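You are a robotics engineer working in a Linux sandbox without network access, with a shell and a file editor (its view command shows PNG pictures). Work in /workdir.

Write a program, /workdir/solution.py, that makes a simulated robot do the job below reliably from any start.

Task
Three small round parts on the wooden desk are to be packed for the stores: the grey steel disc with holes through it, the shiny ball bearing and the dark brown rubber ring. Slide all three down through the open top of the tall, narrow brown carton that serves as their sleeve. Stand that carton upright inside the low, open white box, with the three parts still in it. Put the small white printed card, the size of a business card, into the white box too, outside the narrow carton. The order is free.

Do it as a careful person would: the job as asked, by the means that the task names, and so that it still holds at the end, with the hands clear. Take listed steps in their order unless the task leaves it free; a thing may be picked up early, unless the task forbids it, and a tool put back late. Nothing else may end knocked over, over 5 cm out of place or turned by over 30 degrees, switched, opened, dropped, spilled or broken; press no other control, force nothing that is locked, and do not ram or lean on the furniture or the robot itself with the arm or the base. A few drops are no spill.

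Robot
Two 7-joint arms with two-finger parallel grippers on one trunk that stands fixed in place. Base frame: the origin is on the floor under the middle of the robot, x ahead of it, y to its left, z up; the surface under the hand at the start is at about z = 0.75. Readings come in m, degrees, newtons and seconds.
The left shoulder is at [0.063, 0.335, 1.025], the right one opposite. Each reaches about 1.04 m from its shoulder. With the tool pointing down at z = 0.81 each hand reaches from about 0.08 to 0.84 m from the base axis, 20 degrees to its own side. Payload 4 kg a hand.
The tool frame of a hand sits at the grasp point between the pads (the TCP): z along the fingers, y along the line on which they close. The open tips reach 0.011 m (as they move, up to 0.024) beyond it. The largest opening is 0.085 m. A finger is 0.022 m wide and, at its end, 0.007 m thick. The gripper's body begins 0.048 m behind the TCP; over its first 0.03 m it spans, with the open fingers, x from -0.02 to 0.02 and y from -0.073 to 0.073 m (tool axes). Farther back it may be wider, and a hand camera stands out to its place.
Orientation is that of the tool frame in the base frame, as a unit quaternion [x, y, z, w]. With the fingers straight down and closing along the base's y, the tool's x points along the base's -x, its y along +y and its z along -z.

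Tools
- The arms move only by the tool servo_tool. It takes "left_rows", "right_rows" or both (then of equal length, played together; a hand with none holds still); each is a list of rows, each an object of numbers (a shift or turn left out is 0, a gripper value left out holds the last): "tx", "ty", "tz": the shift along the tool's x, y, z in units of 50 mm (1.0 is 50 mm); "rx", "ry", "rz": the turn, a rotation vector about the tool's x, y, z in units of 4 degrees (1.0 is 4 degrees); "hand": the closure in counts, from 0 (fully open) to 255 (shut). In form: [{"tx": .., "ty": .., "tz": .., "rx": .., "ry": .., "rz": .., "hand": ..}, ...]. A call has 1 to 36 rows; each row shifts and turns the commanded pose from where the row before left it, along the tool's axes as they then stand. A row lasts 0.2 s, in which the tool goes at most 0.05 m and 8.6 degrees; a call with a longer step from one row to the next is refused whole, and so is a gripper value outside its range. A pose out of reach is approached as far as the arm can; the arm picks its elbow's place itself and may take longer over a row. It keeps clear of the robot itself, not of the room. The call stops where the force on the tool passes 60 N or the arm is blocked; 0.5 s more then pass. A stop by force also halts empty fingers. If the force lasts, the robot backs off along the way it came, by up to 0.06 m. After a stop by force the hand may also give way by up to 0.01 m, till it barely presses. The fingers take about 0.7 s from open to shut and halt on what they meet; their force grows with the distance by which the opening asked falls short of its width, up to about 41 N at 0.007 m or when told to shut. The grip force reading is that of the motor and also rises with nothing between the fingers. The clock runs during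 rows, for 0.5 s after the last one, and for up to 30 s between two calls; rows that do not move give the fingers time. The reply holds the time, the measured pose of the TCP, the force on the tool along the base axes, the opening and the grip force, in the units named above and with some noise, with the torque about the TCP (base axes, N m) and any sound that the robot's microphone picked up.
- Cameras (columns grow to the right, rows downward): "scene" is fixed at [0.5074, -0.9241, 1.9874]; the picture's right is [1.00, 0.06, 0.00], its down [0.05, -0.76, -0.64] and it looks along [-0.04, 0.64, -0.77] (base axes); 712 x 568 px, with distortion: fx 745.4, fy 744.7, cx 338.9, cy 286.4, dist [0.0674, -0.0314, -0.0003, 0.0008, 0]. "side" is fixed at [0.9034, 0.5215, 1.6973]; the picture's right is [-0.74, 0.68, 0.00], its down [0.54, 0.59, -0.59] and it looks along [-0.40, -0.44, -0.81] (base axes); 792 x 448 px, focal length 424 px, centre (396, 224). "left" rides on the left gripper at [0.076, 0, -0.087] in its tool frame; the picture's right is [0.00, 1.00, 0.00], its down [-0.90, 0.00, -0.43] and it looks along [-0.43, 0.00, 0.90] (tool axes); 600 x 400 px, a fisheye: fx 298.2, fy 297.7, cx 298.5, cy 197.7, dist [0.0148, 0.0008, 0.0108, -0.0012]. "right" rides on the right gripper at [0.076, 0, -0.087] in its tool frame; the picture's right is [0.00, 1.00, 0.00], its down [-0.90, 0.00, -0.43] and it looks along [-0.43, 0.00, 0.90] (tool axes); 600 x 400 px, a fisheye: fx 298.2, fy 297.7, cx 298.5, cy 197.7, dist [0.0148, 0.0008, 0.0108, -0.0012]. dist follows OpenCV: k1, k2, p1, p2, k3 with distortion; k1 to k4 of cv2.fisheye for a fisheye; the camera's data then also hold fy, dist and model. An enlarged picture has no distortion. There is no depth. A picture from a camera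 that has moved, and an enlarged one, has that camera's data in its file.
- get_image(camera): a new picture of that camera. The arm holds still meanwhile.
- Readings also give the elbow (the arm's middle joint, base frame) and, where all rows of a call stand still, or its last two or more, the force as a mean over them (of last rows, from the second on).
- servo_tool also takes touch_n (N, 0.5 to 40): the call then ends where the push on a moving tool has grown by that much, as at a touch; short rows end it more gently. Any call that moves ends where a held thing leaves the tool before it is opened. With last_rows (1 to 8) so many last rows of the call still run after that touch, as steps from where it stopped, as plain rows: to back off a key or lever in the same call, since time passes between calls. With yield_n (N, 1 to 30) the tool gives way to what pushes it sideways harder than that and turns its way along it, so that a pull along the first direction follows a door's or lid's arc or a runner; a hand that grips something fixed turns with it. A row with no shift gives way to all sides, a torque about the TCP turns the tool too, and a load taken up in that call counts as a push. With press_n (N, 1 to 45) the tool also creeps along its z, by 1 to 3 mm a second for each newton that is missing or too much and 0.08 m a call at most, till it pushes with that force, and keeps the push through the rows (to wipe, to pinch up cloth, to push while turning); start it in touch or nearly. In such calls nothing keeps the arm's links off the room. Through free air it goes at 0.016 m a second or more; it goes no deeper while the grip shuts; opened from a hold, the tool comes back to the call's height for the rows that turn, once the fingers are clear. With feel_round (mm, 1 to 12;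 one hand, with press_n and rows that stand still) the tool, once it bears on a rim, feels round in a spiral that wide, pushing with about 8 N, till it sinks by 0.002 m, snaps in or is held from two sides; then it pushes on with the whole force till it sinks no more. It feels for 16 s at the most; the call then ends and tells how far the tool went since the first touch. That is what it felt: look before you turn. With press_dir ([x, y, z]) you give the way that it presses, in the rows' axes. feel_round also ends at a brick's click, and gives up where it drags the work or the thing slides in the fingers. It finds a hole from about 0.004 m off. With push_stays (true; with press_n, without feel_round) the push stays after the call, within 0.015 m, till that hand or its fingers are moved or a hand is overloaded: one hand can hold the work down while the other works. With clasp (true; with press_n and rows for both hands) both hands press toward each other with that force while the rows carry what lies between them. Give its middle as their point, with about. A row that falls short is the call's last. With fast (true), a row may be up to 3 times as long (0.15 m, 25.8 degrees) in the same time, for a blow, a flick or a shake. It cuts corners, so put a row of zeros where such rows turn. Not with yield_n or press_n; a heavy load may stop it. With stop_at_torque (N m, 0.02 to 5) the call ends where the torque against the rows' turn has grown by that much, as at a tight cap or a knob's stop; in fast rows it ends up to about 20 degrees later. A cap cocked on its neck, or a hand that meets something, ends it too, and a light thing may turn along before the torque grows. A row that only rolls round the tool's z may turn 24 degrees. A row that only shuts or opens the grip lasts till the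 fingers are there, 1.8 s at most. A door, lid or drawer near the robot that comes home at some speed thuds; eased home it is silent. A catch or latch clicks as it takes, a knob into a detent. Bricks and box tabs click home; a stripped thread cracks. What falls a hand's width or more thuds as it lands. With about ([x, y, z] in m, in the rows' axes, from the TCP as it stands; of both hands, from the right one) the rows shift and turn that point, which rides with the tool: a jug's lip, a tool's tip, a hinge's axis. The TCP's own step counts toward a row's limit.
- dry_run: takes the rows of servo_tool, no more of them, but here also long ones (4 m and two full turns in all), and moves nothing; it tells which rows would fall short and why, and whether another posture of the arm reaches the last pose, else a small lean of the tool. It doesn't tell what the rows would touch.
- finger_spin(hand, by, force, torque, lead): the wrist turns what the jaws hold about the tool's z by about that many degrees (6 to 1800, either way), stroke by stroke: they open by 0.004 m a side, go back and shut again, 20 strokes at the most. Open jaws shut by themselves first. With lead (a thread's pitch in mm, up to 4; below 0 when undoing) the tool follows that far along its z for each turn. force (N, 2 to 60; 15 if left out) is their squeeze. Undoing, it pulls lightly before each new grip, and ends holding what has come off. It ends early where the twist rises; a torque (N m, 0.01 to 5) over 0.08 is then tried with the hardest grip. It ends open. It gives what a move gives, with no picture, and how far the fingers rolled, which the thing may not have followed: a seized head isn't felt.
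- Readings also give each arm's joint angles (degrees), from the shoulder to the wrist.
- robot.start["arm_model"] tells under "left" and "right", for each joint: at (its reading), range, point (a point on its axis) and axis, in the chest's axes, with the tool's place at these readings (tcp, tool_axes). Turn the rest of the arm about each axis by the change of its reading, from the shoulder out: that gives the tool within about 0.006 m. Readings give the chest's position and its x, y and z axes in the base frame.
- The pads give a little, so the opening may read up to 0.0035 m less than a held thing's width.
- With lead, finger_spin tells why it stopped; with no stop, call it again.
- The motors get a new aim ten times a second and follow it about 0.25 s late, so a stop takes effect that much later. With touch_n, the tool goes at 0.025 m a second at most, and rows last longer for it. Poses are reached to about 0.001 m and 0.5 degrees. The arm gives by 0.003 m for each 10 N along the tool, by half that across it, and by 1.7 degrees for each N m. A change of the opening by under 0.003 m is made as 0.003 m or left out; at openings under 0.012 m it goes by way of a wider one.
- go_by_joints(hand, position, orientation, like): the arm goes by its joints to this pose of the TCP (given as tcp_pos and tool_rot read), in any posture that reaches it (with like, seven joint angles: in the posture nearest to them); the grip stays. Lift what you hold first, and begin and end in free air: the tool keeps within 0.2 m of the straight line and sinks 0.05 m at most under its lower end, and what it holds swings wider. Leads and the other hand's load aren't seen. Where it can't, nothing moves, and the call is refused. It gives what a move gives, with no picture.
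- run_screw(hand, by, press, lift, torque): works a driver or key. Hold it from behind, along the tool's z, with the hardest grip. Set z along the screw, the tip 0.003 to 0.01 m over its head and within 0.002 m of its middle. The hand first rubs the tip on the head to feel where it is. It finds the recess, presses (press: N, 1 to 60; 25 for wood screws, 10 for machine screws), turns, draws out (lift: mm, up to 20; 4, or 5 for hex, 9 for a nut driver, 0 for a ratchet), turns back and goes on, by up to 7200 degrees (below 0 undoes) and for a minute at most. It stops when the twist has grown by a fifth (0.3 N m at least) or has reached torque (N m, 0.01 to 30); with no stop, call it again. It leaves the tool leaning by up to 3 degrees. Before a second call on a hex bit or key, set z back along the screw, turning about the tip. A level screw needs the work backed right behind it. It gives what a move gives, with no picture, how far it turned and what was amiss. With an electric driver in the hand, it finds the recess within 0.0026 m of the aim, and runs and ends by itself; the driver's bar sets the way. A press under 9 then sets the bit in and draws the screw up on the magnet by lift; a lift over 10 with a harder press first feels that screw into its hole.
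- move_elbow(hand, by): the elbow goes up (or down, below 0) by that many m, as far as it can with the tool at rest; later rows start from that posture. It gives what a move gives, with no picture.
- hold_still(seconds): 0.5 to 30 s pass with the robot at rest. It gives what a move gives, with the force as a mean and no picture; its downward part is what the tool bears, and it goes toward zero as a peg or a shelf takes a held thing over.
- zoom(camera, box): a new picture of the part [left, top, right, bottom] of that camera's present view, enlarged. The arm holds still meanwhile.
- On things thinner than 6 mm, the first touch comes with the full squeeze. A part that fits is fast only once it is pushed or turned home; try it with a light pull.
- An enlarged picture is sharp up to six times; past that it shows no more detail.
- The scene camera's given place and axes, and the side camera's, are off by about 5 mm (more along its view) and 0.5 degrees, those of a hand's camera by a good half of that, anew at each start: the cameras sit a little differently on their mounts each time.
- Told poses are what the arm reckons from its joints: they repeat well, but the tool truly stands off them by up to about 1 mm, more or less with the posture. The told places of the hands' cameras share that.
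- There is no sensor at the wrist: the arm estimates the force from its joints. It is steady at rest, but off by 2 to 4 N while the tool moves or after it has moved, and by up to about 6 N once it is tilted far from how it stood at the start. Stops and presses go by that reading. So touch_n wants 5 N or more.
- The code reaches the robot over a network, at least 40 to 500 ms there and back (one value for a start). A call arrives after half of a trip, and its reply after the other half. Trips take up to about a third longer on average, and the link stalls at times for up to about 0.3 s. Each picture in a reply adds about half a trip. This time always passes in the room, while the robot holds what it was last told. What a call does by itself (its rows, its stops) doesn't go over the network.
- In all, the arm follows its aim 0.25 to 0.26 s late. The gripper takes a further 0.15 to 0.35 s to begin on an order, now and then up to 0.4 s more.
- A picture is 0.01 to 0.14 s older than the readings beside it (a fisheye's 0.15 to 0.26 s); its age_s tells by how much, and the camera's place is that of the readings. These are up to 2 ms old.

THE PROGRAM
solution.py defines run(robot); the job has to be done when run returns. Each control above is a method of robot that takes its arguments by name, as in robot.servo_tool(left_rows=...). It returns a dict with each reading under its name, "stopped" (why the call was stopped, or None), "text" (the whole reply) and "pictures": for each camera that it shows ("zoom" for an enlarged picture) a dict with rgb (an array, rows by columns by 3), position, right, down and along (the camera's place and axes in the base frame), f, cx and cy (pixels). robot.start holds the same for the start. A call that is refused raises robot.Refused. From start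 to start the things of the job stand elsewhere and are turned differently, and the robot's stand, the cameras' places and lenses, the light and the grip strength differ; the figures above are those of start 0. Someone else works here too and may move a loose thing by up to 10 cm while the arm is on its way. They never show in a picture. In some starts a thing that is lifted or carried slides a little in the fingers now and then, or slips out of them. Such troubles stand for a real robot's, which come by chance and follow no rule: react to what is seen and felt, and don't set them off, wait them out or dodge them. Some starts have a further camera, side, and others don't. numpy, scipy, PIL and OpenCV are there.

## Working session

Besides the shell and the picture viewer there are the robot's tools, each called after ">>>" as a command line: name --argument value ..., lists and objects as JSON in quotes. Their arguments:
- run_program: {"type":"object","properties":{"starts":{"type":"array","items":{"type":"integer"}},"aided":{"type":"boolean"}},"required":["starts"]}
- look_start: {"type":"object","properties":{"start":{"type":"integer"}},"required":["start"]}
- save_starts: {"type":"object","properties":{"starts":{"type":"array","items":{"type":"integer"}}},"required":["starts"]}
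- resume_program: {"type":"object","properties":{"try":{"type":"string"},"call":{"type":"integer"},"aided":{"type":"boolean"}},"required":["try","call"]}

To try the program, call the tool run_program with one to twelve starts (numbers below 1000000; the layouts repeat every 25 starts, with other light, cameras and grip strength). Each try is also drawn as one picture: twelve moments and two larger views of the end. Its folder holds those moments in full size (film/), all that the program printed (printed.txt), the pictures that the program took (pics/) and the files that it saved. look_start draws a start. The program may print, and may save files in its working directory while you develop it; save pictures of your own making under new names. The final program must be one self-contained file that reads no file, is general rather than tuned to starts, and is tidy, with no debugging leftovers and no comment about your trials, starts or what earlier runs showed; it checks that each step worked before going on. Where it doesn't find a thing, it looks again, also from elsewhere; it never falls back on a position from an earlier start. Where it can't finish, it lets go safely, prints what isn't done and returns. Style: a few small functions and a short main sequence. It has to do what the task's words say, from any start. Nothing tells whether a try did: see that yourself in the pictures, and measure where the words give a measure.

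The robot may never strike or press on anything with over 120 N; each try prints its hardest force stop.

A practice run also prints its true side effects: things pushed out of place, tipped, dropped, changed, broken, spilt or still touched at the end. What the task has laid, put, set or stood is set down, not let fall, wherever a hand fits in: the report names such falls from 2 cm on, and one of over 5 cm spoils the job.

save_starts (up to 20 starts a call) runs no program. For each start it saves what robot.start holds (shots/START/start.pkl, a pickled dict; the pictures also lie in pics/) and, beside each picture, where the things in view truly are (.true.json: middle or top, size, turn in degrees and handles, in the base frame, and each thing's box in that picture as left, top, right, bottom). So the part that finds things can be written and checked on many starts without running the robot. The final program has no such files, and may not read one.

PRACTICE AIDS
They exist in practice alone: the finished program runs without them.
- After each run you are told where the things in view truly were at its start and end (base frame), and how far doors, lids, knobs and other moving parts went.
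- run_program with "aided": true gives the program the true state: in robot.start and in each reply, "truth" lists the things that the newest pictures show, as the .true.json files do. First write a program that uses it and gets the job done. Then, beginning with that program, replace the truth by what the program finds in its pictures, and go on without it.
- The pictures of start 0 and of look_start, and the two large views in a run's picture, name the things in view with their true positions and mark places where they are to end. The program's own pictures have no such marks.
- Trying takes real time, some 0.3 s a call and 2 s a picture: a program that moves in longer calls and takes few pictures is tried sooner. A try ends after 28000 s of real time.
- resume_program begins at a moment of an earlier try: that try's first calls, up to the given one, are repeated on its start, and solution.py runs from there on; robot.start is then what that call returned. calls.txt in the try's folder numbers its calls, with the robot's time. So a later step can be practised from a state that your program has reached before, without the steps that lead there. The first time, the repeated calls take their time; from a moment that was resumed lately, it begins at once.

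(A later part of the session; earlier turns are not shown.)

```bash
cd /workdir && ls && wc -l src/*.py && cat src/d_scene.py
```

```text
__pycache__
base.py
cam.py
dbg.py
e1.py
e2.py
e3.py
e4.py
e5.py
ed.py
fin.py
final_v1.py
final_v2.py
inj.py
inj2.py
kin.py
lg.sh
lv.py
miss.py
mk.sh
mont.py
p1.py
pics
runs
shots
sim.py
slides.py
solution.py
src
src_v1
src_v2
start0
t1.py
t10.py
t11.py
t12.py
t13.py
t14.py
t15.py
t16.py
t17.py
t18.py
t19.py
t2.py
t20.py
t21.py
t22.py
t23.py
t24.py
t25.py
t26.py
t27.py
t28.py
t29.py
t3.py
t30.py
t31.py
t32.py
t33.py
t34.py
t35.py
t36.py
t37.py
t38.py
t39.py
t4.py
t40.py
t41.py
t5.py
t6.py
t7.py
t8.py
t9.py
tab.py
v
x1.py
x2.py
x3.py
x4.py
  107 src/a_head.py
  263 src/b_vision.py
  215 src/c_arm.py
  235 src/d_scene.py
  119 src/e_parts.py
  155 src/f_carton.py
  196 src/g_card.py
   60 src/h_main.py
 1350 total
# ---------------------------------------------------------------- the desk, and ways over it

CLUTTER = 0.1                           # height allowed for whatever else lies on the desk
CHAIR = 0.26                            # and for a chair's back in front of it


@dataclass
class Plan:
    """Poses for one arm to pass through, and its joint angles aloft over the first of them."""
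    arm: Arm
    poses: list
    joints: np.ndarray
    merit: float


def best(plans):
    return max(filter(None, plans), key=lambda plan: plan.merit, default=None)


class Desk:
    """What has been seen on the desk, and the two arms that work over it."""

    def __init__(self, robot):
        self.arms = self.left, self.right = Arm(robot, "left"), Arm(robot, "right")
        self.corner = None      # the near left corner as a spot: its x runs along the left edge
        self.room = None        # for each cell of AREA, the distance to the other things
        self.spots, self.parts = {}, []
        self.rings = []         # those of the parts that show the desk through a wide hole
        self.on_edge = []       # spots of parts that stand on their edges
        self.mirages = []       # spots that seemed to hold a part, but did not
        self.awkward = []       # spots where the carton was in the way or out of reach
        self.fallen = None      # the carton's spot, with x toward its mouth, and its height, if it lies
        self.packed = 0         # parts let into the carton
        self.setbacks = self.surveys = 0
        self.chance = np.random.default_rng(0)

    def search(self):
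        """Find all the things anew; look again from other places while one is missing."""
        for _ in range(3):
            self.survey()
            if self.fallen or self.on_edge or (len(self.spots) == 3 and self.packed + len(self.parts) >= 3):
                return

    def survey(self):
        """Look over the whole desk with both hands."""
        views, offset = [], 0.03 * np.sin(2 * self.surveys)
        self.surveys += 1
        for arm in self.arms:
            self.park(arm)
        for arm in self.arms:
            rotation = pointing_down(0, -27)
            poses = [(np.array([x + offset, arm.sign * (y - 2 * offset), TRAVEL]), rotation)
                     for x, y in ((0.4, 0.38), (0.56, 0.3), (0.72, 0.12), (0.56, 0.04), (0.4, 0.1))]
            self.begin(self.plan(arm, poses), OPEN)
            shots = []
            for pose in poses:
                arm.move(pose, 0.045)
                shots.append(arm.picture())
            arm.shift = camera_shift([picture for picture, _ in shots], *arm.pose, arm.width)
            views += [arm.view(*shot) for shot in shots]
        self.read(views)
        if "box" in self.spots and "card" not in self.spots:
            self.peer_into_box()

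    def peer_into_box(self):
        """Look for the card straight down into each end of the box."""
        for end in (-0.05, 0.05):
            view = self.look_at(to_room(self.spots["box"], [0, end, 0.1]), self.arms, lean=0)
            for spot in find(OUTLINES["card"].raised(WALL), [view], around(self.spots["box"], 0.07)):
                self.spots["card"] = spot
                return

    def read(self, views):
        """Note the things of the job, and the room that the others leave."""
        wood = bare_wood(views)
        top = self.desk_top(views, wood)
        region = top & ndimage.binary_dilation(wood, iterations=40)
        found = {name: find(OUTLINES[name], views, region) for name in ("box", "carton", "card")}
        self.spots = {name: spots[0] for name, spots in found.items() if spots}
        self.fallen = None if found["carton"] else find_fallen(views, region)
        self.parts = self.find_parts("part", views, top & ndimage.binary_closing(wood | ~top, iterations=30))
        self.rings = [part for part in self.parts if likeness(OUTLINES["wide hole"], views, part[None]) > SURE]
        self.map_clutter(top & ~wood)
        missing = self.packed + len(self.parts) < 3
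        self.on_edge = self.find_parts("part on edge", views, region & (self.room > 0.04)) if missing else []

    def desk_top(self, views, wood):
        """The region of AREA that the desk covers."""
        if self.corner is None:
            corners = find(OUTLINES["corner"], views, ndimage.binary_dilation(wood, iterations=25), 40)
            if not corners:
                raise Setback("the desk's corner is not in sight")
            self.corner = corners[0]
        local = to_local(self.corner, AREA)
        return (local[..., 0] > 0) & (local[..., 1] < 0)

    def find_parts(self, name, views, region):
        return [spot for spot in find(OUTLINES[name], views, region)
                if sum(apart(spot, mirage) < 0.01 for mirage in self.mirages) < 2][:3]

    def map_clutter(self, covered):
        clutter = ndimage.binary_opening(covered, iterations=9)
        clutter[clutter] = self.gaps(AREA[clutter] + DESK * UP) > 0.035
        for name, radius in (("box", BOX[1] / 2), ("card", CARD[1] * 0.7)):
            if name in self.spots:
                clutter &= ~around(self.spots[name], radius)
        if self.fallen:
            clutter &= np.any(np.abs(to_local(self.fallen[0], AREA))[..., :2] > (0.12, 0.07), -1)
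        self.room = CELL * ndimage.distance_transform_edt(~clutter)

    def in_box(self, name):
        """Whether the middle of the named thing was seen inside the white box."""
        if not {name, "box"} <= set(self.spots):
            return False
        middle = to_local(self.spots["box"], to_room(self.spots[name], [0, 0, 0]))
        return bool(np.all(np.abs(middle[:2]) < BOX[:2] / 2 - 0.02))

    def blocks(self, skip):
        """The known obstacles as (spot, middle, size)."""
        if self.corner is not None and "chair" not in skip:
            yield self.corner, (-0.1, -1.3, 0), (0.14, 2, 2 * CHAIR)
        if "carton" in self.spots and "carton" not in skip:
            yield self.spots["carton"], (0, 0, CARTON[2] / 2), CARTON
        if "box" in self.spots:
            for way in np.array([(1, 0, 0), (-1, 0, 0), (0, 1, 0), (0, -1, 0)]):
                yield self.spots["box"], (way * (BOX - WALL) + UP * BOX) / 2, np.where(way, WALL, BOX)
        for index, part in enumerate(self.parts):
            if index not in skip:
                yield part, (0, 0, 0), (0.04, 0.04, 0.028)

    def gaps(self, points, skip=()):
        """Distance from each point to the nearest known obstacle."""
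        gaps = np.full(points.shape[:-1], 1.0)
        for spot, middle, size in self.blocks(skip):
            out = np.abs(to_local(spot, points) - middle) - np.divide(size, 2)
            gaps = np.minimum(gaps, np.linalg.norm(np.maximum(out, 0), axis=-1))
        return gaps

    def clutter_gaps(self, points):
        """Distance from each point to whatever else lies on the desk."""
        if self.room is None:
            return np.ones(len(points))
        level = ndimage.map_coordinates(self.room, ((points - AREA[0, 0]) / CELL).T[:2],
                                        order=0, mode="nearest")
        return np.hypot(level, np.maximum(points[:, 2] - DESK - CLUTTER, 0))

    def bare_room(self, points):
        """How much bare desk lies round the place under each point, the loose things aside."""
        points = np.atleast_2d(points) * [1, 1, 0] + DESK * UP
        local = to_local(self.corner, points)
        off_box = np.abs(to_local(self.spots["box"], points)) - BOX / 2
        return np.min([self.clutter_gaps(points), local[:, 0], -local[:, 1], off_box.max(1)], 0)

    def risk(self, pose):
        """The cost of holding a thing where it would not fall on bare desk."""
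        return 12 * np.clip(0.07 - self.bare_room(pose[0])[0], 0, 0.1)

    def clearance(self, way, width, skip=()):
        """How near a hand comes, on its way, to the known obstacles and to the other things."""
        balls = np.concatenate([placed(hand_balls(width), pose) for pose in way])
        return ((self.gaps(balls[:, :3], skip) - balls[:, 3]).min(),
                (self.clutter_gaps(balls[:, :3]) - balls[:, 3]).min())

    def plan(self, arm, poses, width=OPEN, skip=(), cost=0.0, like=None):
        """A plan to come from aloft and pass through the poses; None where that isn't safe."""
        corners = [arm.aloft(poses[0])] + poses
        if arm.postures(corners) is None:
            return None
        way = through(corners)
        gap, loose = self.clearance(way, width, skip)
        fan = arm.postures(way) if gap > 0.006 else None
        if fan is None:
            return None
        joints, elbows = fan
        wrists = np.array([behind(pose, HAND)[0] for pose in way])[:, None]
        links = np.array([elbows + share * (end - elbows) for end in (arm.shoulder, wrists)
                          for share in (0.1, 0.3, 0.5, 0.7)])
        slack = arm.slack(joints) * (self.gaps(links[:, ::2]).min((0, 1)) > 0.065)
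        change = (joints[0] - arm.joints) / 500 if like is None else (joints[0] - like) / 200
        ease = np.where(slack > 7, np.minimum(slack, 25) / 25 - np.abs(SWIVELS) / 90
                        - np.abs(joints[0, :, 4]) / 400 - np.abs(change).max(1), -np.inf)
        if ease.max() == -np.inf:
            return None
        merit = ease.max() + 80 * min(gap, 0.025) + 100 * min(loose, 0.015) - cost
        variety = self.chance.uniform(0, min(0.3 * self.setbacks, 1))
        return Plan(arm, poses, joints[0, ease.argmax()], merit + variety)

    def park(self, arm):
        if not arm.parked:
            pose = np.array([0.35, arm.sign * 0.65, TRAVEL + 0.03]), pointing_down(arm.sign * 30, -10)
            arm.swing(pose, self.plan(arm, [pose]).joints)
            arm.parked = True

    def low_way(self, plan):
        """Poses that bring a loaded hand straight to a plan's start, as low as is safe; or none."""
        ends = plan.arm.aim, plan.poses[0]
        for height in np.linspace(max(end[0][2] for end in ends), TRAVEL, 8):
            way = [at_height(end, height) for end in ends]
            if min(self.clearance(through(way), plan.arm.width)) > 0.045:
                return way if plan.arm.can_follow(way + plan.poses) else []
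        return []

    def begin(self, plan, width=None, alone=True):
        """Clear the other arm away and go to the plan's first pose; returns the arm."""
        if plan is None:
            raise Setback("no safe way was found for the next move")
        arm = plan.arm
        if width and arm.load:
            raise Setback(f"the {arm.side} hand is not free")
        if alone:
            self.park(self.left if arm is self.right else self.right)
        way = self.low_way(plan) if arm.load else []
        if not way:
            arm.swing(arm.aloft(plan.poses[0]), plan.joints)
        if width:
            arm.grip(width)
        for pose in way + plan.poses[:1]:
            arm.move(pose)
        return arm

    def look_at(self, point, arms, aside=0.0, lean=0.15):
        """A close view from above and a little from the robot's side, where the desk doesn't glare."""
        def plans():
            for arm, yaw, pitch, height in product(arms, range(-90, 91, 30), (-28, -15), (0.24, 0.32, 0.4)):
                rotation = pointing_down(yaw, pitch)
                eye = point + [-lean * height, aside, height]
                yield self.plan(arm, [(eye - rotation @ CAMERA, rotation)],
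                                cost=abs(yaw) / 200 + pitch / 10 + 6 * height + arm.parked)

        return self.begin(best(plans()), OPEN).look()

    def update(self, name, view, **options):
        self.spots[name] = confirm(name, view, self.spots[name], **options)
```

```bash
cd /workdir && cat src/e_parts.py src/h_main.py && cat t41.py && cat mk.sh
```

```text
# ---------------------------------------------------------------- the round parts

PART_OPEN, PART_SHUT = 0.064, 0.022     # the rubber ring only holds fast when it is well squashed
TILT = 70                               # so tilted, a part lands on the corner right under its middle
PART_BALL = 0.026                       # radius of a ball that covers a held part


def part_pose(spot, rotation):
    """The pose in which the very ends of the pads take a part that lies at a spot."""
    pad = rotation @ [-0.014 * rotation[2, 0], 0, tip_reach(0.04)]
    return np.array([*(spot - pad)[:2], DESK + tip_drop(rotation, 0.038)]), rotation


def mouth_pose(carton, rotation, held):
    """The pose that dips a held part into the carton's mouth, the fingers just over the rim."""
    height = DESK + CARTON[2] + 0.006 + tip_drop(rotation, 0.038)
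    return np.array([*(carton - rotation @ held)[:2], height]), rotation


def plan_insert(desk, arm, taken_pitch):
    """The part only fits on edge, so the hand pitches over between taking and letting go."""
    carton, held = desk.spots["carton"], tip_reach(0.04) * UP
    hidden = in_the_way(0.04, [(*held, PART_BALL)])
    tilts = [tilt for tilt in (TILT - 10, TILT, TILT + 10) if taken_pitch - tilt > -85]

    def plans():
        for side, skew, tilt in product((0, 180), (0, -10, 10), tilts):
            pose = mouth_pose(carton, pointing_down(carton[2] + side + skew, taken_pitch - tilt), held)
            for peek in peeks(above(pose, 0.05), hidden, "carton", carton) if arm.postures([pose]) else ():
                kick = abs(tilt - TILT) / (5 + 12 * desk.packed)
                cost = kick + abs(skew) / 20 + 3 * apart(peek[0], pose[0]) + desk.risk(peek)
                yield desk.plan(arm, [peek, above(pose, 0.03), pose], 0.05, ["carton"], cost)

    return best(plans())


def plan_pick(desk):
    """The best way to take one of the parts such that the same hand can put it into the carton.

    The ring is left for last: steel that bounces off it can knock the carton over.
    """
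    rubber = [any(part is ring for ring in desk.rings) for part in desk.parts]
    ready = [index for index, ring in enumerate(rubber) if not ring or all(rubber) or desk.awkward]

    def plans():
        for arm, pitch in product(desk.arms, range(-20, 31, 10)):
            insert = plan_insert(desk, arm, pitch)
            for index, yaw in product(ready, range(0, 360, 15)) if insert else ():
                pose = part_pose(desk.parts[index], pointing_down(yaw, pitch))
                cost = 3 + (pitch / 20) ** 2 if rubber[index] else (pitch / 30) ** 2
                yield desk.plan(arm, [above(pose, 0.055), pose], PART_OPEN, [index],
                                cost - insert.merit, insert.joints)

    return best(plans())


def pick_part(desk, plan):
    """Take a part off the desk."""
    hover = plan.poses[0]
    desk.parts.sort(key=lambda part: apart(part, hover[0]))
    arm = desk.begin(plan, PART_OPEN)
    spot = confirm_part(arm.look(), desk.parts[0])
    if spot is None:
        desk.mirages.append(desk.parts[0])
        raise Setback("a part is not where it was expected")
    pose = part_pose(spot, hover[1])
    arm.move(above(pose, 0.025), 0.015)
    if arm.creep(pose) > 0.004:
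        raise Setback("the fingers met something on the way down")
    arm.grip(PART_SHUT)
    held = (to_room(spot, 0.006 * UP) - arm.pose[0]) @ arm.pose[1] * [1, 0, 1]
    arm.load = Load("part", pose, [(*held, PART_BALL)])
    del desk.parts[0]
    arm.move(hover, 0.015)


def insert_part(desk, arm):
    """Turn the held part on edge over the carton and let it slide in."""
    pitch = -np.degrees(np.arcsin(arm.load.rest[1][2, 0]))
    plan = plan_insert(desk, arm, round(pitch))
    desk.update("carton", desk.begin(plan).look())
    pose = mouth_pose(desk.spots["carton"], plan.poses[0][1], arm.load.balls[0][:3])
    arm.move(above(pose, 0.03), 0.02)
    if arm.creep(pose) > 0.004:
        arm.move(above(pose, 0.05), 0.01)
        raise Setback("the part did not enter the carton")
    arm.release(0.052)
    desk.packed += 1
    arm.move(above(pose, 0.04), 0.01)
    desk.update("carton", desk.look_at(to_room(desk.spots["carton"], 0.1 * UP), [arm]), radius=0.05)


def flatten_part(desk):
    """Push over a part that has come to rest on its edge."""
    spot = desk.on_edge[0]
    desk.mirages.append(spot)

    def plans():
        for arm, side, yaw, pitch in product(desk.arms, (1, -1), range(0, 360, 90), (0, -20, 20)):
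            rotation = pointing_down(spot[2] + yaw, pitch)
            tips = to_room(spot, [(0, -0.04 * side, 0.028), (0, 0.005 * side, 0.028)])
            poses = [behind((tip, rotation), tip_reach(0.016)) for tip in tips]
            yield desk.plan(arm, poses, 0.016, cost=desk.risk(poses[1]))

    plan = best(plans())
    desk.begin(plan, 0.016).creep(plan.poses[1])


def pack_parts(desk):
    """Put the parts into the carton, the handiest first; move the carton if it is in the way."""
    while desk.parts:
        plan = plan_pick(desk)
        if plan:
            pick_part(desk, plan)
            insert_part(desk, plan.arm)
        else:
            shift_carton(desk)


# ---------------------------------------------------------------- the job

ROUNDS = 20                             # of looking and working, at the most


def undone(desk):
    """What is still missing, going by the last look at the desk."""
    checks = {"not all three parts were put into the carton": desk.packed >= 3 and not desk.parts,
              "the card is not to be seen in the white box": desk.in_box("card"),
              "the carton does not stand in the white box": desk.in_box("carton")}
    return [text for text, done in checks.items() if not done]


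def open_steps(desk):
    """The steps that are still to do and whose things are in sight."""
    if not {"carton", "box"} <= set(desk.spots):
        return [raise_carton] if desk.fallen else []
    if desk.on_edge:
        return [flatten_part]
    steps = {pack_parts: desk.parts,
             pack_card: "card" in desk.spots and not desk.in_box("card"),
             box_carton: not desk.in_box("carton")}
    return [step for step, needed in steps.items() if needed]


def set_down(desk, arm):
    """Put what a hand holds back where it came from, or on a free spot of the desk."""
    position, rotation = arm.load.rest
    free, opening = np.array([*free_spots(desk)[0, :2], position[2]]), min(arm.width + 0.02, OPEN)
    rests = [arm.load.rest] + [(free, turn("z", yaw) @ rotation) for yaw in range(0, 360, 30)]
    plan = best(desk.plan(arm, [above(rest, 0.05), rest], opening) for rest in rests)
    desk.begin(plan).creep(plan.poses[1])
    arm.release(opening)
    arm.creep(behind(arm.aim, 0.03))


def clear_hands(desk):
    """Leave both hands empty and up in the air."""
    for arm in desk.arms:
        with suppress(Setback, arm.robot.Refused):
            if arm.load:
                set_down(desk, arm)
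            arm.rise()


def run(robot):
    desk = Desk(robot)
    for desk.setbacks in range(ROUNDS):
        try:
            desk.search()
            steps = open_steps(desk)
            if not steps:
                break
            for step in steps:
                step(desk)
        except (Setback, robot.Refused) as trouble:
            print("Looking again:", trouble)
            clear_hands(desk)
    clear_hands(desk)
    print("Not done: " + "; ".join(undone(desk)) if undone(desk) else "Done.")
from fin import *
for f in sorted(glob.glob('runs/03[03]*/views.pkl'))[::2]:
    V=[r['view'] for r in recs(f.split('/')[1])[:10]]; D=Desk(types.SimpleNamespace(start=start(0))); D.packed=-1; D.read(V); print(f[5:18],len(D.parts),len(D.rings),D.on_edge)
A=[r for r in recs('033_start172') if 'survey' in r['stack'] and 'peer_into_box' not in r['stack']]
for k in (10,20,30,40):
    D=Desk(types.SimpleNamespace(start=start(0))); D.read([r['view'] for r in A[k:k+10]]); print(A[k]['call'],D.on_edge)
cd /workdir; cat src/*.py > solution.py; [ "$1" = final ] || cat dbg.py >> solution.py; python3 -m py_compile solution.py
```

```bash
cd /workdir && cat src/a_head.py src/b_vision.py
```

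```text
"""Pack three round parts into a narrow carton, stand it in a white box, and add a card."""
from contextlib import suppress
from dataclasses import dataclass, replace
from itertools import product

import cv2
import numpy as np
from scipy import ndimage
from scipy.spatial.transform import Rotation

DESK = 0.75                             # height of the desk top
CARTON = np.array([0.05, 0.07, 0.17])   # outer sizes, m
BOX = np.array([0.12, 0.16, 0.07])
CARD = np.array([0.055, 0.085, 0.001])
WALL = 0.004                            # thickness of the cardboard
UP = np.array([0.0, 0.0, 1.0])


class Setback(Exception):
    """A step did not work out: look again and repeat it."""


# ---------------------------------------------------------------- geometry

def turn(axis, degrees):
    return Rotation.from_euler(axis, degrees, degrees=True).as_matrix()


def pointing_down(yaw, pitch=0.0, roll=0.0):
    """Tool orientation with the camera's side toward `yaw`; a pitch below 0 lifts that side."""
    return Rotation.from_euler("ZYX", [yaw, pitch, roll + 180], degrees=True).as_matrix()


def wrap(angle, period=360):
    return (angle + period / 2) % period - period / 2


def apart(a, b):
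    """Level distance between two points or spots."""
    return np.hypot(a[0] - b[0], a[1] - b[1])


def to_room(spot, local):
    """Points given in the frame of a spot (x, y, yaw) on the desk, in the base frame."""
    return np.asarray(local) @ turn("z", spot[2]).T + [spot[0], spot[1], DESK]


def to_local(spot, points):
    return (np.asarray(points) - [spot[0], spot[1], DESK]) @ turn("z", spot[2])


def between(start, end, step, swing):
    """Poses on the straight way from one pose to another, without the first."""
    spin = Rotation.from_matrix(start[1].T @ end[1]).as_rotvec()
    count = int(0.99 + max(np.linalg.norm(end[0] - start[0]) / step,
                           np.degrees(np.linalg.norm(spin)) / swing))
    shares = np.linspace(0, 1, count + 1)[:, None]
    return list(zip(start[0] + shares * (end[0] - start[0]),
                    start[1] @ Rotation.from_rotvec(shares * spin).as_matrix()))[1:]


def through(poses):
    """The poses, with enough others between them to judge the way."""
    return poses[:1] + [pose for a, b in zip(poses, poses[1:]) for pose in between(a, b, 0.04, 20)]


def above(pose, height):
    return pose[0] + height * UP, pose[1]


def behind(pose, distance):
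    """The pose drawn back along its fingers."""
    return pose[0] - distance * pose[1][:, 2], pose[1]


def at_height(pose, height):
    return above(pose, height - pose[0][2])


def tip_reach(width):
    """How far the fingertips stand beyond the TCP at this opening."""
    return np.sqrt(0.05715 ** 2 - (width / 2 - 0.0055) ** 2) - 0.0326


def tip_drop(rotation, width):
    """How far the lowest corner of the pads lies under the TCP."""
    return 0.011 * abs(rotation[2, 0]) - tip_reach(width) * rotation[2, 2]


def hand_balls(width):
    """Fingers, body and camera of a hand as balls (x, y, z, radius) in the tool frame."""
    y, tip = width / 2, tip_reach(width)
    half = [(0.007, y + 0.0035, tip - 0.004, 0.005), (-0.007, y + 0.0035, tip - 0.004, 0.005),
            (0.006, y + 0.005, tip - 0.014, 0.007), (-0.006, y + 0.005, tip - 0.014, 0.007),
            (0, y + 0.007, tip - 0.027, 0.012), (0, y + 0.012, tip - 0.046, 0.018),
            (0, y / 2 + 0.036, tip / 2 - 0.054, 0.018), (0, y / 6 + 0.049, -0.062, 0.018),
            (0, 0.035, -0.08, 0.025), (0.06, 0.025, -0.15, 0.025)]
    middle = [(0, 0, -0.076, 0.028), (0.082, 0, -0.1, 0.026), (0.05, 0, -0.115, 0.022),
              (-0.04, 0, -0.1, 0.026)] + [(0, 0, -z, 0.048) for z in np.arange(0.11, 0.32, 0.04)]
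    return np.array(half + [(a, -b, c, r) for a, b, c, r in half] + middle)


def placed(balls, pose):
    """Balls of the tool frame, in the base frame."""
    return np.c_[balls[:, :3] @ pose[1].T + pose[0], balls[:, 3]]


# ---------------------------------------------------------------- seeing

LIGHT, YELLOW, RED = np.array([1, 1, 1]) / 3, np.array([0, 1, -1]), np.array([1, -1, 0])
BLUE, WOODEN = np.array([0, 0, 1]), np.array([3, -1, -1]) / 2
SURE = 0.42                             # likeness from which a thing counts as seen
CELL = 0.002
AREA = np.stack(np.meshgrid(np.arange(0.1, 1.1, CELL), np.arange(-0.8, 0.8, CELL), [0],
                            indexing="ij"), -1)[:, :, 0]


class View:
    """A hand camera's picture, which tells the log colour seen at points of the room."""

    def __init__(self, picture, shift=0.0, hidden=()):
        self.picture = picture
        self.eye = np.asarray(picture["position"]) + shift
        self.axes = np.array([picture["right"], picture["down"], picture["along"]])
        self.colour = np.log(picture["rgb"].astype(np.float32) + 15)
        blind = np.ones(self.colour.shape[:2], np.uint8)
        cv2.circle(blind, (int(picture["cx"]), int(picture["cy"])), int(1.08 * picture["f"]), 0, -1)
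        for *centre, radius in hidden:
            size = picture["f"] * radius / np.linalg.norm(centre - self.eye)
            cv2.circle(blind, self.pixels(centre).astype(int).tolist(), int(size + 3), 1, -1)
        self.colour[blind > 0] = np.nan

    def pixels(self, points):
        lens = self.picture
        x, y, z = np.moveaxis((points - self.eye) @ self.axes.T, -1, 0)
        off_axis = np.hypot(x, y) + 1e-9
        angle = np.arctan2(off_axis, z)
        scale = angle * np.polyval([*lens["dist"][::-1], 1], np.minimum(angle, 1.5) ** 2) / off_axis
        return np.stack([lens["cx"] + lens["f"] * scale * x,
                         lens["cy"] + lens["fy"] * scale * y], -1) - 0.5

    def at(self, points):
        """Colours at an array of points; NaN where they aren't in sight."""
        where = self.pixels(points).astype(np.float32).reshape(len(points), -1, 2)
        return cv2.remap(self.colour, where, None, cv2.INTER_LINEAR,
                         borderValue=(np.nan,) * 3).reshape(points.shape)


@dataclass
class Outline:
    """An edge of a thing, in pieces, across which a tone (None: any) falls by about `step`."""
    points: np.ndarray      # piece, point, xyz in the thing's frame
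    normals: np.ndarray
    tone: np.ndarray = None
    step: float = 0.35
    reach: tuple = (0.002, 0.002)   # how far the tone is compared on the high and the low side
    yaws: range = range(1)
    least: int = 5          # so many pieces have to be in sight

    def probes(self):
        """Points just on the high side and just on the low side of the edge."""
        offsets = np.outer([-self.reach[0], self.reach[1]], [0.3, 0.65, 1])
        return self.points + offsets[:, :, None, None, None] * self.normals

    def raised(self, height):
        return replace(self, points=self.points + height * UP)


def pieces(corners):
    """Points and outward normals along a level, anticlockwise polyline."""
    start, end = np.array(corners[:-1], float), np.array(corners[1:], float)
    points = start[:, None] + np.linspace(0.1, 0.9, 6)[:, None] * (end - start)[:, None]
    normals = np.cross(end - start, UP) / np.linalg.norm(end - start, axis=1, keepdims=True)
    return points, np.broadcast_to(normals[:, None], points.shape)


def rectangle(size, inward=False):
    corners = np.array([(1, 0, 2), (1, 1, 2), (0, 1, 2), (-1, 1, 2), (-1, 0, 2), (-1, -1, 2),
                        (0, -1, 2), (1, -1, 2), (1, 0, 2)]) * size / 2
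    return pieces(corners[::-1] if inward else corners)


def circles(*sizes):
    """Circles as (radius, height of the +x half, of the other half); a radius below 0 faces in."""
    angle = np.radians(np.arange(0, 360, 7.5)).reshape(8, 6)
    normals = np.stack([np.cos(angle), np.sin(angle), 0 * angle], -1)
    points = [radius * normals + np.where(normals[..., :1] > 0, near, far) * UP
              for radius, near, far in sizes]
    return np.concatenate(points), np.concatenate([normals] * len(sizes))


HOLLOW = np.array([2 * WALL, 2 * WALL, 0])
OUTLINES = {
    "carton": Outline(*rectangle(CARTON - HOLLOW, True), LIGHT, 0.5, (0.003, 0.005), range(0, 180, 6)),
    "broad side": Outline(*rectangle(CARTON[[2, 1, 0]]), LIGHT, 0.15, (0.004, 0.004), range(0, 180, 3)),
    "narrow side": Outline(*rectangle(CARTON[[2, 0, 1]]), LIGHT, 0.15, (0.004, 0.004), range(0, 180, 3)),
    "box": Outline(*rectangle(BOX - HOLLOW, True), LIGHT, 0.2, (0.003, 0.005), range(0, 180, 3)),
    "card": Outline(*rectangle(CARD), BLUE, 0.6, (0.004, 0.004), range(0, 180, 6)),
    "part": Outline(*circles((0.0205, 0.009, 0.009)), -YELLOW, 0.2, (0.006, 0.009)),
    "part on edge": Outline(*rectangle([0.04, 0.012, 0.025]), -YELLOW, 0.15, (0.004, 0.012), range(0, 180, 15)),
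    "wide hole": Outline(*circles((0.012, 0.009, 0.009)), RED + YELLOW, 0.2, (0.005, 0.006)),
    "bearing": Outline(*circles((-0.0168, 0.012, 0.012), (0.0103, 0.012, 0.012)), LIGHT, 0.2),
    "ring": Outline(*circles((0.0215, 0, 0.009), (0.0138, 0.009, 0)), None, 0.42),
    "disc": Outline(*circles((0.019, 0.014, 0.014)), None, 0.42),
    "edge": Outline(*np.delete(pieces([(x, 0, 0) for x in np.arange(0.003, 0.21, 0.012)]), range(3, 11), 1)),
    "corner": Outline(*pieces([(0, y, 0) for y in (-0.6, -0.45, -0.3, -0.15)]
                              + [(x, 0, 0) for x in (0, 0.06, 0.12, 0.18, 0.24)]),
                      -WOODEN, 0.25, (0.008, 0.008), range(-20, 21)),
}


def known_mean(values, axis, least=1):
    """Mean of the values that aren't NaN; NaN where fewer than `least` are known."""
    count = np.isfinite(values).sum(axis)
    return np.where(count >= least, np.nansum(values, axis) / np.maximum(count, 1), np.nan)


def likeness(outline, views, spots):
    """For each spot, how well the views show the outline there: about 0 to 1."""
    probes = outline.probes()
    turned = np.einsum("sij,...j->s...i", turn("z", spots[:, 2:]), probes)
    points = turned + (spots * [1, 1, 0] + DESK * UP)[:, None, None, None, None]
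    scores = []
    for view in views:
        colour = view.at(points)
        change = (colour[:, 0] - colour[:, 1]).mean(1)
        tone = outline.tone
        if tone is None:
            tone = known_mean(change, 2)[:, :, None]
            tone /= np.linalg.norm(tone, axis=-1, keepdims=True) + 1e-9
        piece = known_mean(np.tanh((change * tone).sum(-1) / outline.step), 2, 3)
        mean = known_mean(piece, 1, outline.least)
        scores.append(mean - 0.7 * known_mean(np.abs(piece - mean[:, None]), 1))
    ranked = np.sort(np.nan_to_num(scores, nan=0.0), 0)
    return ranked[-min(len(views), 3):].mean(0)


def climb(score, start, span, rounds=5):
    """The best value near `start` and its score, on ever finer grids."""
    best = np.array(start, float)
    grid = np.array(list(product(*[np.linspace(-s, s, 5) if s else [0] for s in span])))
    for level in range(rounds):
        tried = best + grid / 2 ** level
        scores = score(tried)
        best = tried[np.argmax(scores)]
    return best, scores.max()


def candidates(outline, views, region, count):
    """Rough spots in a region of AREA where the views, laid over each other, show the outline."""
    rows, columns = ndimage.find_objects(ndimage.maximum_filter(region, 121).astype(int))[0]
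    plane = AREA[rows, columns] + (DESK + outline.points[..., 2].mean()) * UP
    layers = []
    for view in views:
        tone = view.at(plane) @ outline.tone
        around = cv2.blur(np.nan_to_num(tone), (31, 31)) / (cv2.blur(1.0 * np.isfinite(tone), (31, 31)) + 1e-9)
        layers.append(np.tanh((tone - around) / outline.step / 2))
    fused = np.nan_to_num(known_mean(np.array(layers), 0)).astype(np.float32)
    responses = []
    for yaw in outline.yaws:
        cells = np.round(outline.probes() @ turn("z", yaw).T / CELL).astype(int)[..., :2]
        half = np.abs(cells).max() + 3
        kernel = np.zeros((2 * half + 1,) * 2, np.float32)
        for side, sign in zip(cells + half, (1, -1)):
            np.add.at(kernel, (side[..., 0], side[..., 1]), sign)
        responses.append(cv2.filter2D(fused, -1, cv2.GaussianBlur(kernel, (0, 0), 0.7)))
    best, which = np.max(responses, 0), np.argmax(responses, 0)
    peaks = np.argwhere((best == ndimage.maximum_filter(best, 11)) & region[rows, columns])
    peaks = sorted(map(tuple, peaks), key=lambda peak: -best[peak])[:count]
    return [(*plane[peak][:2], outline.yaws[which[peak]]) for peak in peaks]


def refine(outline, views, rough, span=0.003):
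    """The spot near a rough one where the outline fits best, and its likeness."""
    swing = outline.yaws.step * 0.6 if len(outline.yaws) > 1 else 0
    return climb(lambda spots: likeness(outline, views, spots), rough, (span, span, swing))


def find(outline, views, region, count=12):
    """The spots in a region that show the outline, the best first."""
    fits = [refine(outline, views, rough) for rough in candidates(outline, views, region, count)]
    spots = []
    for spot, score in sorted(fits, key=lambda fit: -fit[1]):
        if score > SURE and all(apart(spot, other) > 0.03 for other in spots):
            spots.append(spot)
    return spots


def around(spot, radius):
    """The region of AREA within a radius of a spot."""
    return np.linalg.norm(AREA[..., :2] - spot[:2], axis=-1) < radius


def confirm(name, view, expected, radius=0.016, rise=0.0):
    """The exact spot of a thing that should be within a radius of an expected one."""
    spots = find(OUTLINES[name].raised(rise), [view], around(expected, radius), 3)
    twist = wrap(spots[0][2] - expected[2], 180) if spots else np.inf
    if abs(twist) > 800 * radius:
        raise Setback(f"the {name} is not where it was expected")
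    return np.array([*spots[0][:2], expected[2] + twist])


def comb(outline, view, rough, spans):
    """The best fit of a sharp outline within spans of x, y and yaw, and its likeness."""
    def score(spots):
        return likeness(outline, [view], spots)

    tried = rough + np.array(list(product(*[np.linspace(-s, s, 27) if s else [0] for s in spans])))
    return climb(score, tried[np.argmax(score(tried))], np.divide(spans, 13), 3)


def confirm_part(view, expected):
    """The exact spot of the round part near an expected one, or None."""
    toward = view.eye - expected
    rough = np.array([*expected[:2], np.degrees(np.arctan2(toward[1], toward[0]))])
    for name in ("bearing", "ring", "disc"):
        spot, score = comb(OUTLINES[name], view, rough, (0.014, 0.014, 0))
        if score > SURE:
            return spot
    return None


def find_fallen(views, region):
    """The spot and height of the lying carton, or None. Yellow tape marks the half with the mouth."""
    fits = []
    for name, height in zip(("broad side", "narrow side"), CARTON):
        for spot in find(OUTLINES[name], views, region):
            halves = to_room(spot, [(0.05, 0, height), (-0.05, 0, height)])
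            tape = known_mean(np.array([view.at(halves) @ YELLOW @ [1, -1] for view in views]), 0)
            if abs(tape) > 0.12:
                score = likeness(OUTLINES[name], views, spot[None])[0]
                fits.append((score, spot + 180 * (tape < 0) * UP, height))
    return max(fits, key=lambda fit: fit[0])[1:] if fits else None


def bare_wood(views):
    """The region of AREA where the views show the bare desk top."""
    plane = AREA + DESK * UP
    ahead = (np.abs(plane[..., 0] - 0.62) < 0.12) & (np.abs(plane[..., 1]) < 0.35)
    votes = []
    for view in views:
        hue = cv2.GaussianBlur(view.at(plane) @ np.c_[RED, YELLOW], (5, 5), 1)
        off = np.linalg.norm((hue - np.nanmedian(hue[ahead], 0)) / [0.1, 0.17], axis=-1)
        votes.append(np.where(np.isfinite(off), off < 1, np.nan))
    wood = ndimage.binary_opening(known_mean(np.array(votes), 0) > 0.3, iterations=2)
    labels, _ = ndimage.label(wood)
    return labels == np.bincount(labels[ahead & wood]).argmax()


def camera_shift(pictures, position, rotation, width):
    """Where the hand camera truly sits, in the tool frame, from the outline of the open pads."""
    y, tip = width / 2, tip_reach(width)
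    edges = [((0.011, y + 0.001, tip), (0.011, y + 0.006, tip), (0, 0, 1)),
             ((0.009, y, tip), (-0.009, y, tip), (0, -1, 0)),
             ((-0.011, y, tip - 0.003), (-0.011, y, tip - 0.034), (0, -1, 0))]
    probes = np.array([[np.linspace(a, b, 10) + gap * np.array(out) for a, b, out in edges]
                       for gap in (0.0004, 0.0009, 0.0015, -0.0004, -0.0009, -0.0015)])
    probes = np.concatenate([probes, probes * [1, -1, 1]], 1)
    warmth = np.mean([np.abs(picture["rgb"] @ [1, 0, -0.8]) for picture in pictures], 0)
    view = View(pictures[-1])

    def contrast(shifts):
        pixels = view.pixels((probes - shifts[:, None, None, None]) @ rotation.T + position)
        seen = ndimage.map_coordinates(warmth, np.moveaxis(pixels, -1, 0)[::-1], order=1)
        return (seen[:, :3] - seen[:, 3:]).mean((1, 2, 3))

    tried = np.array(list(product(np.arange(-0.009, 0.0091, 0.001), repeat=3)))
    return climb(contrast, tried[np.argmax(contrast(tried))], [0.001] * 3)[0] - [0.002, 0, 0]
```

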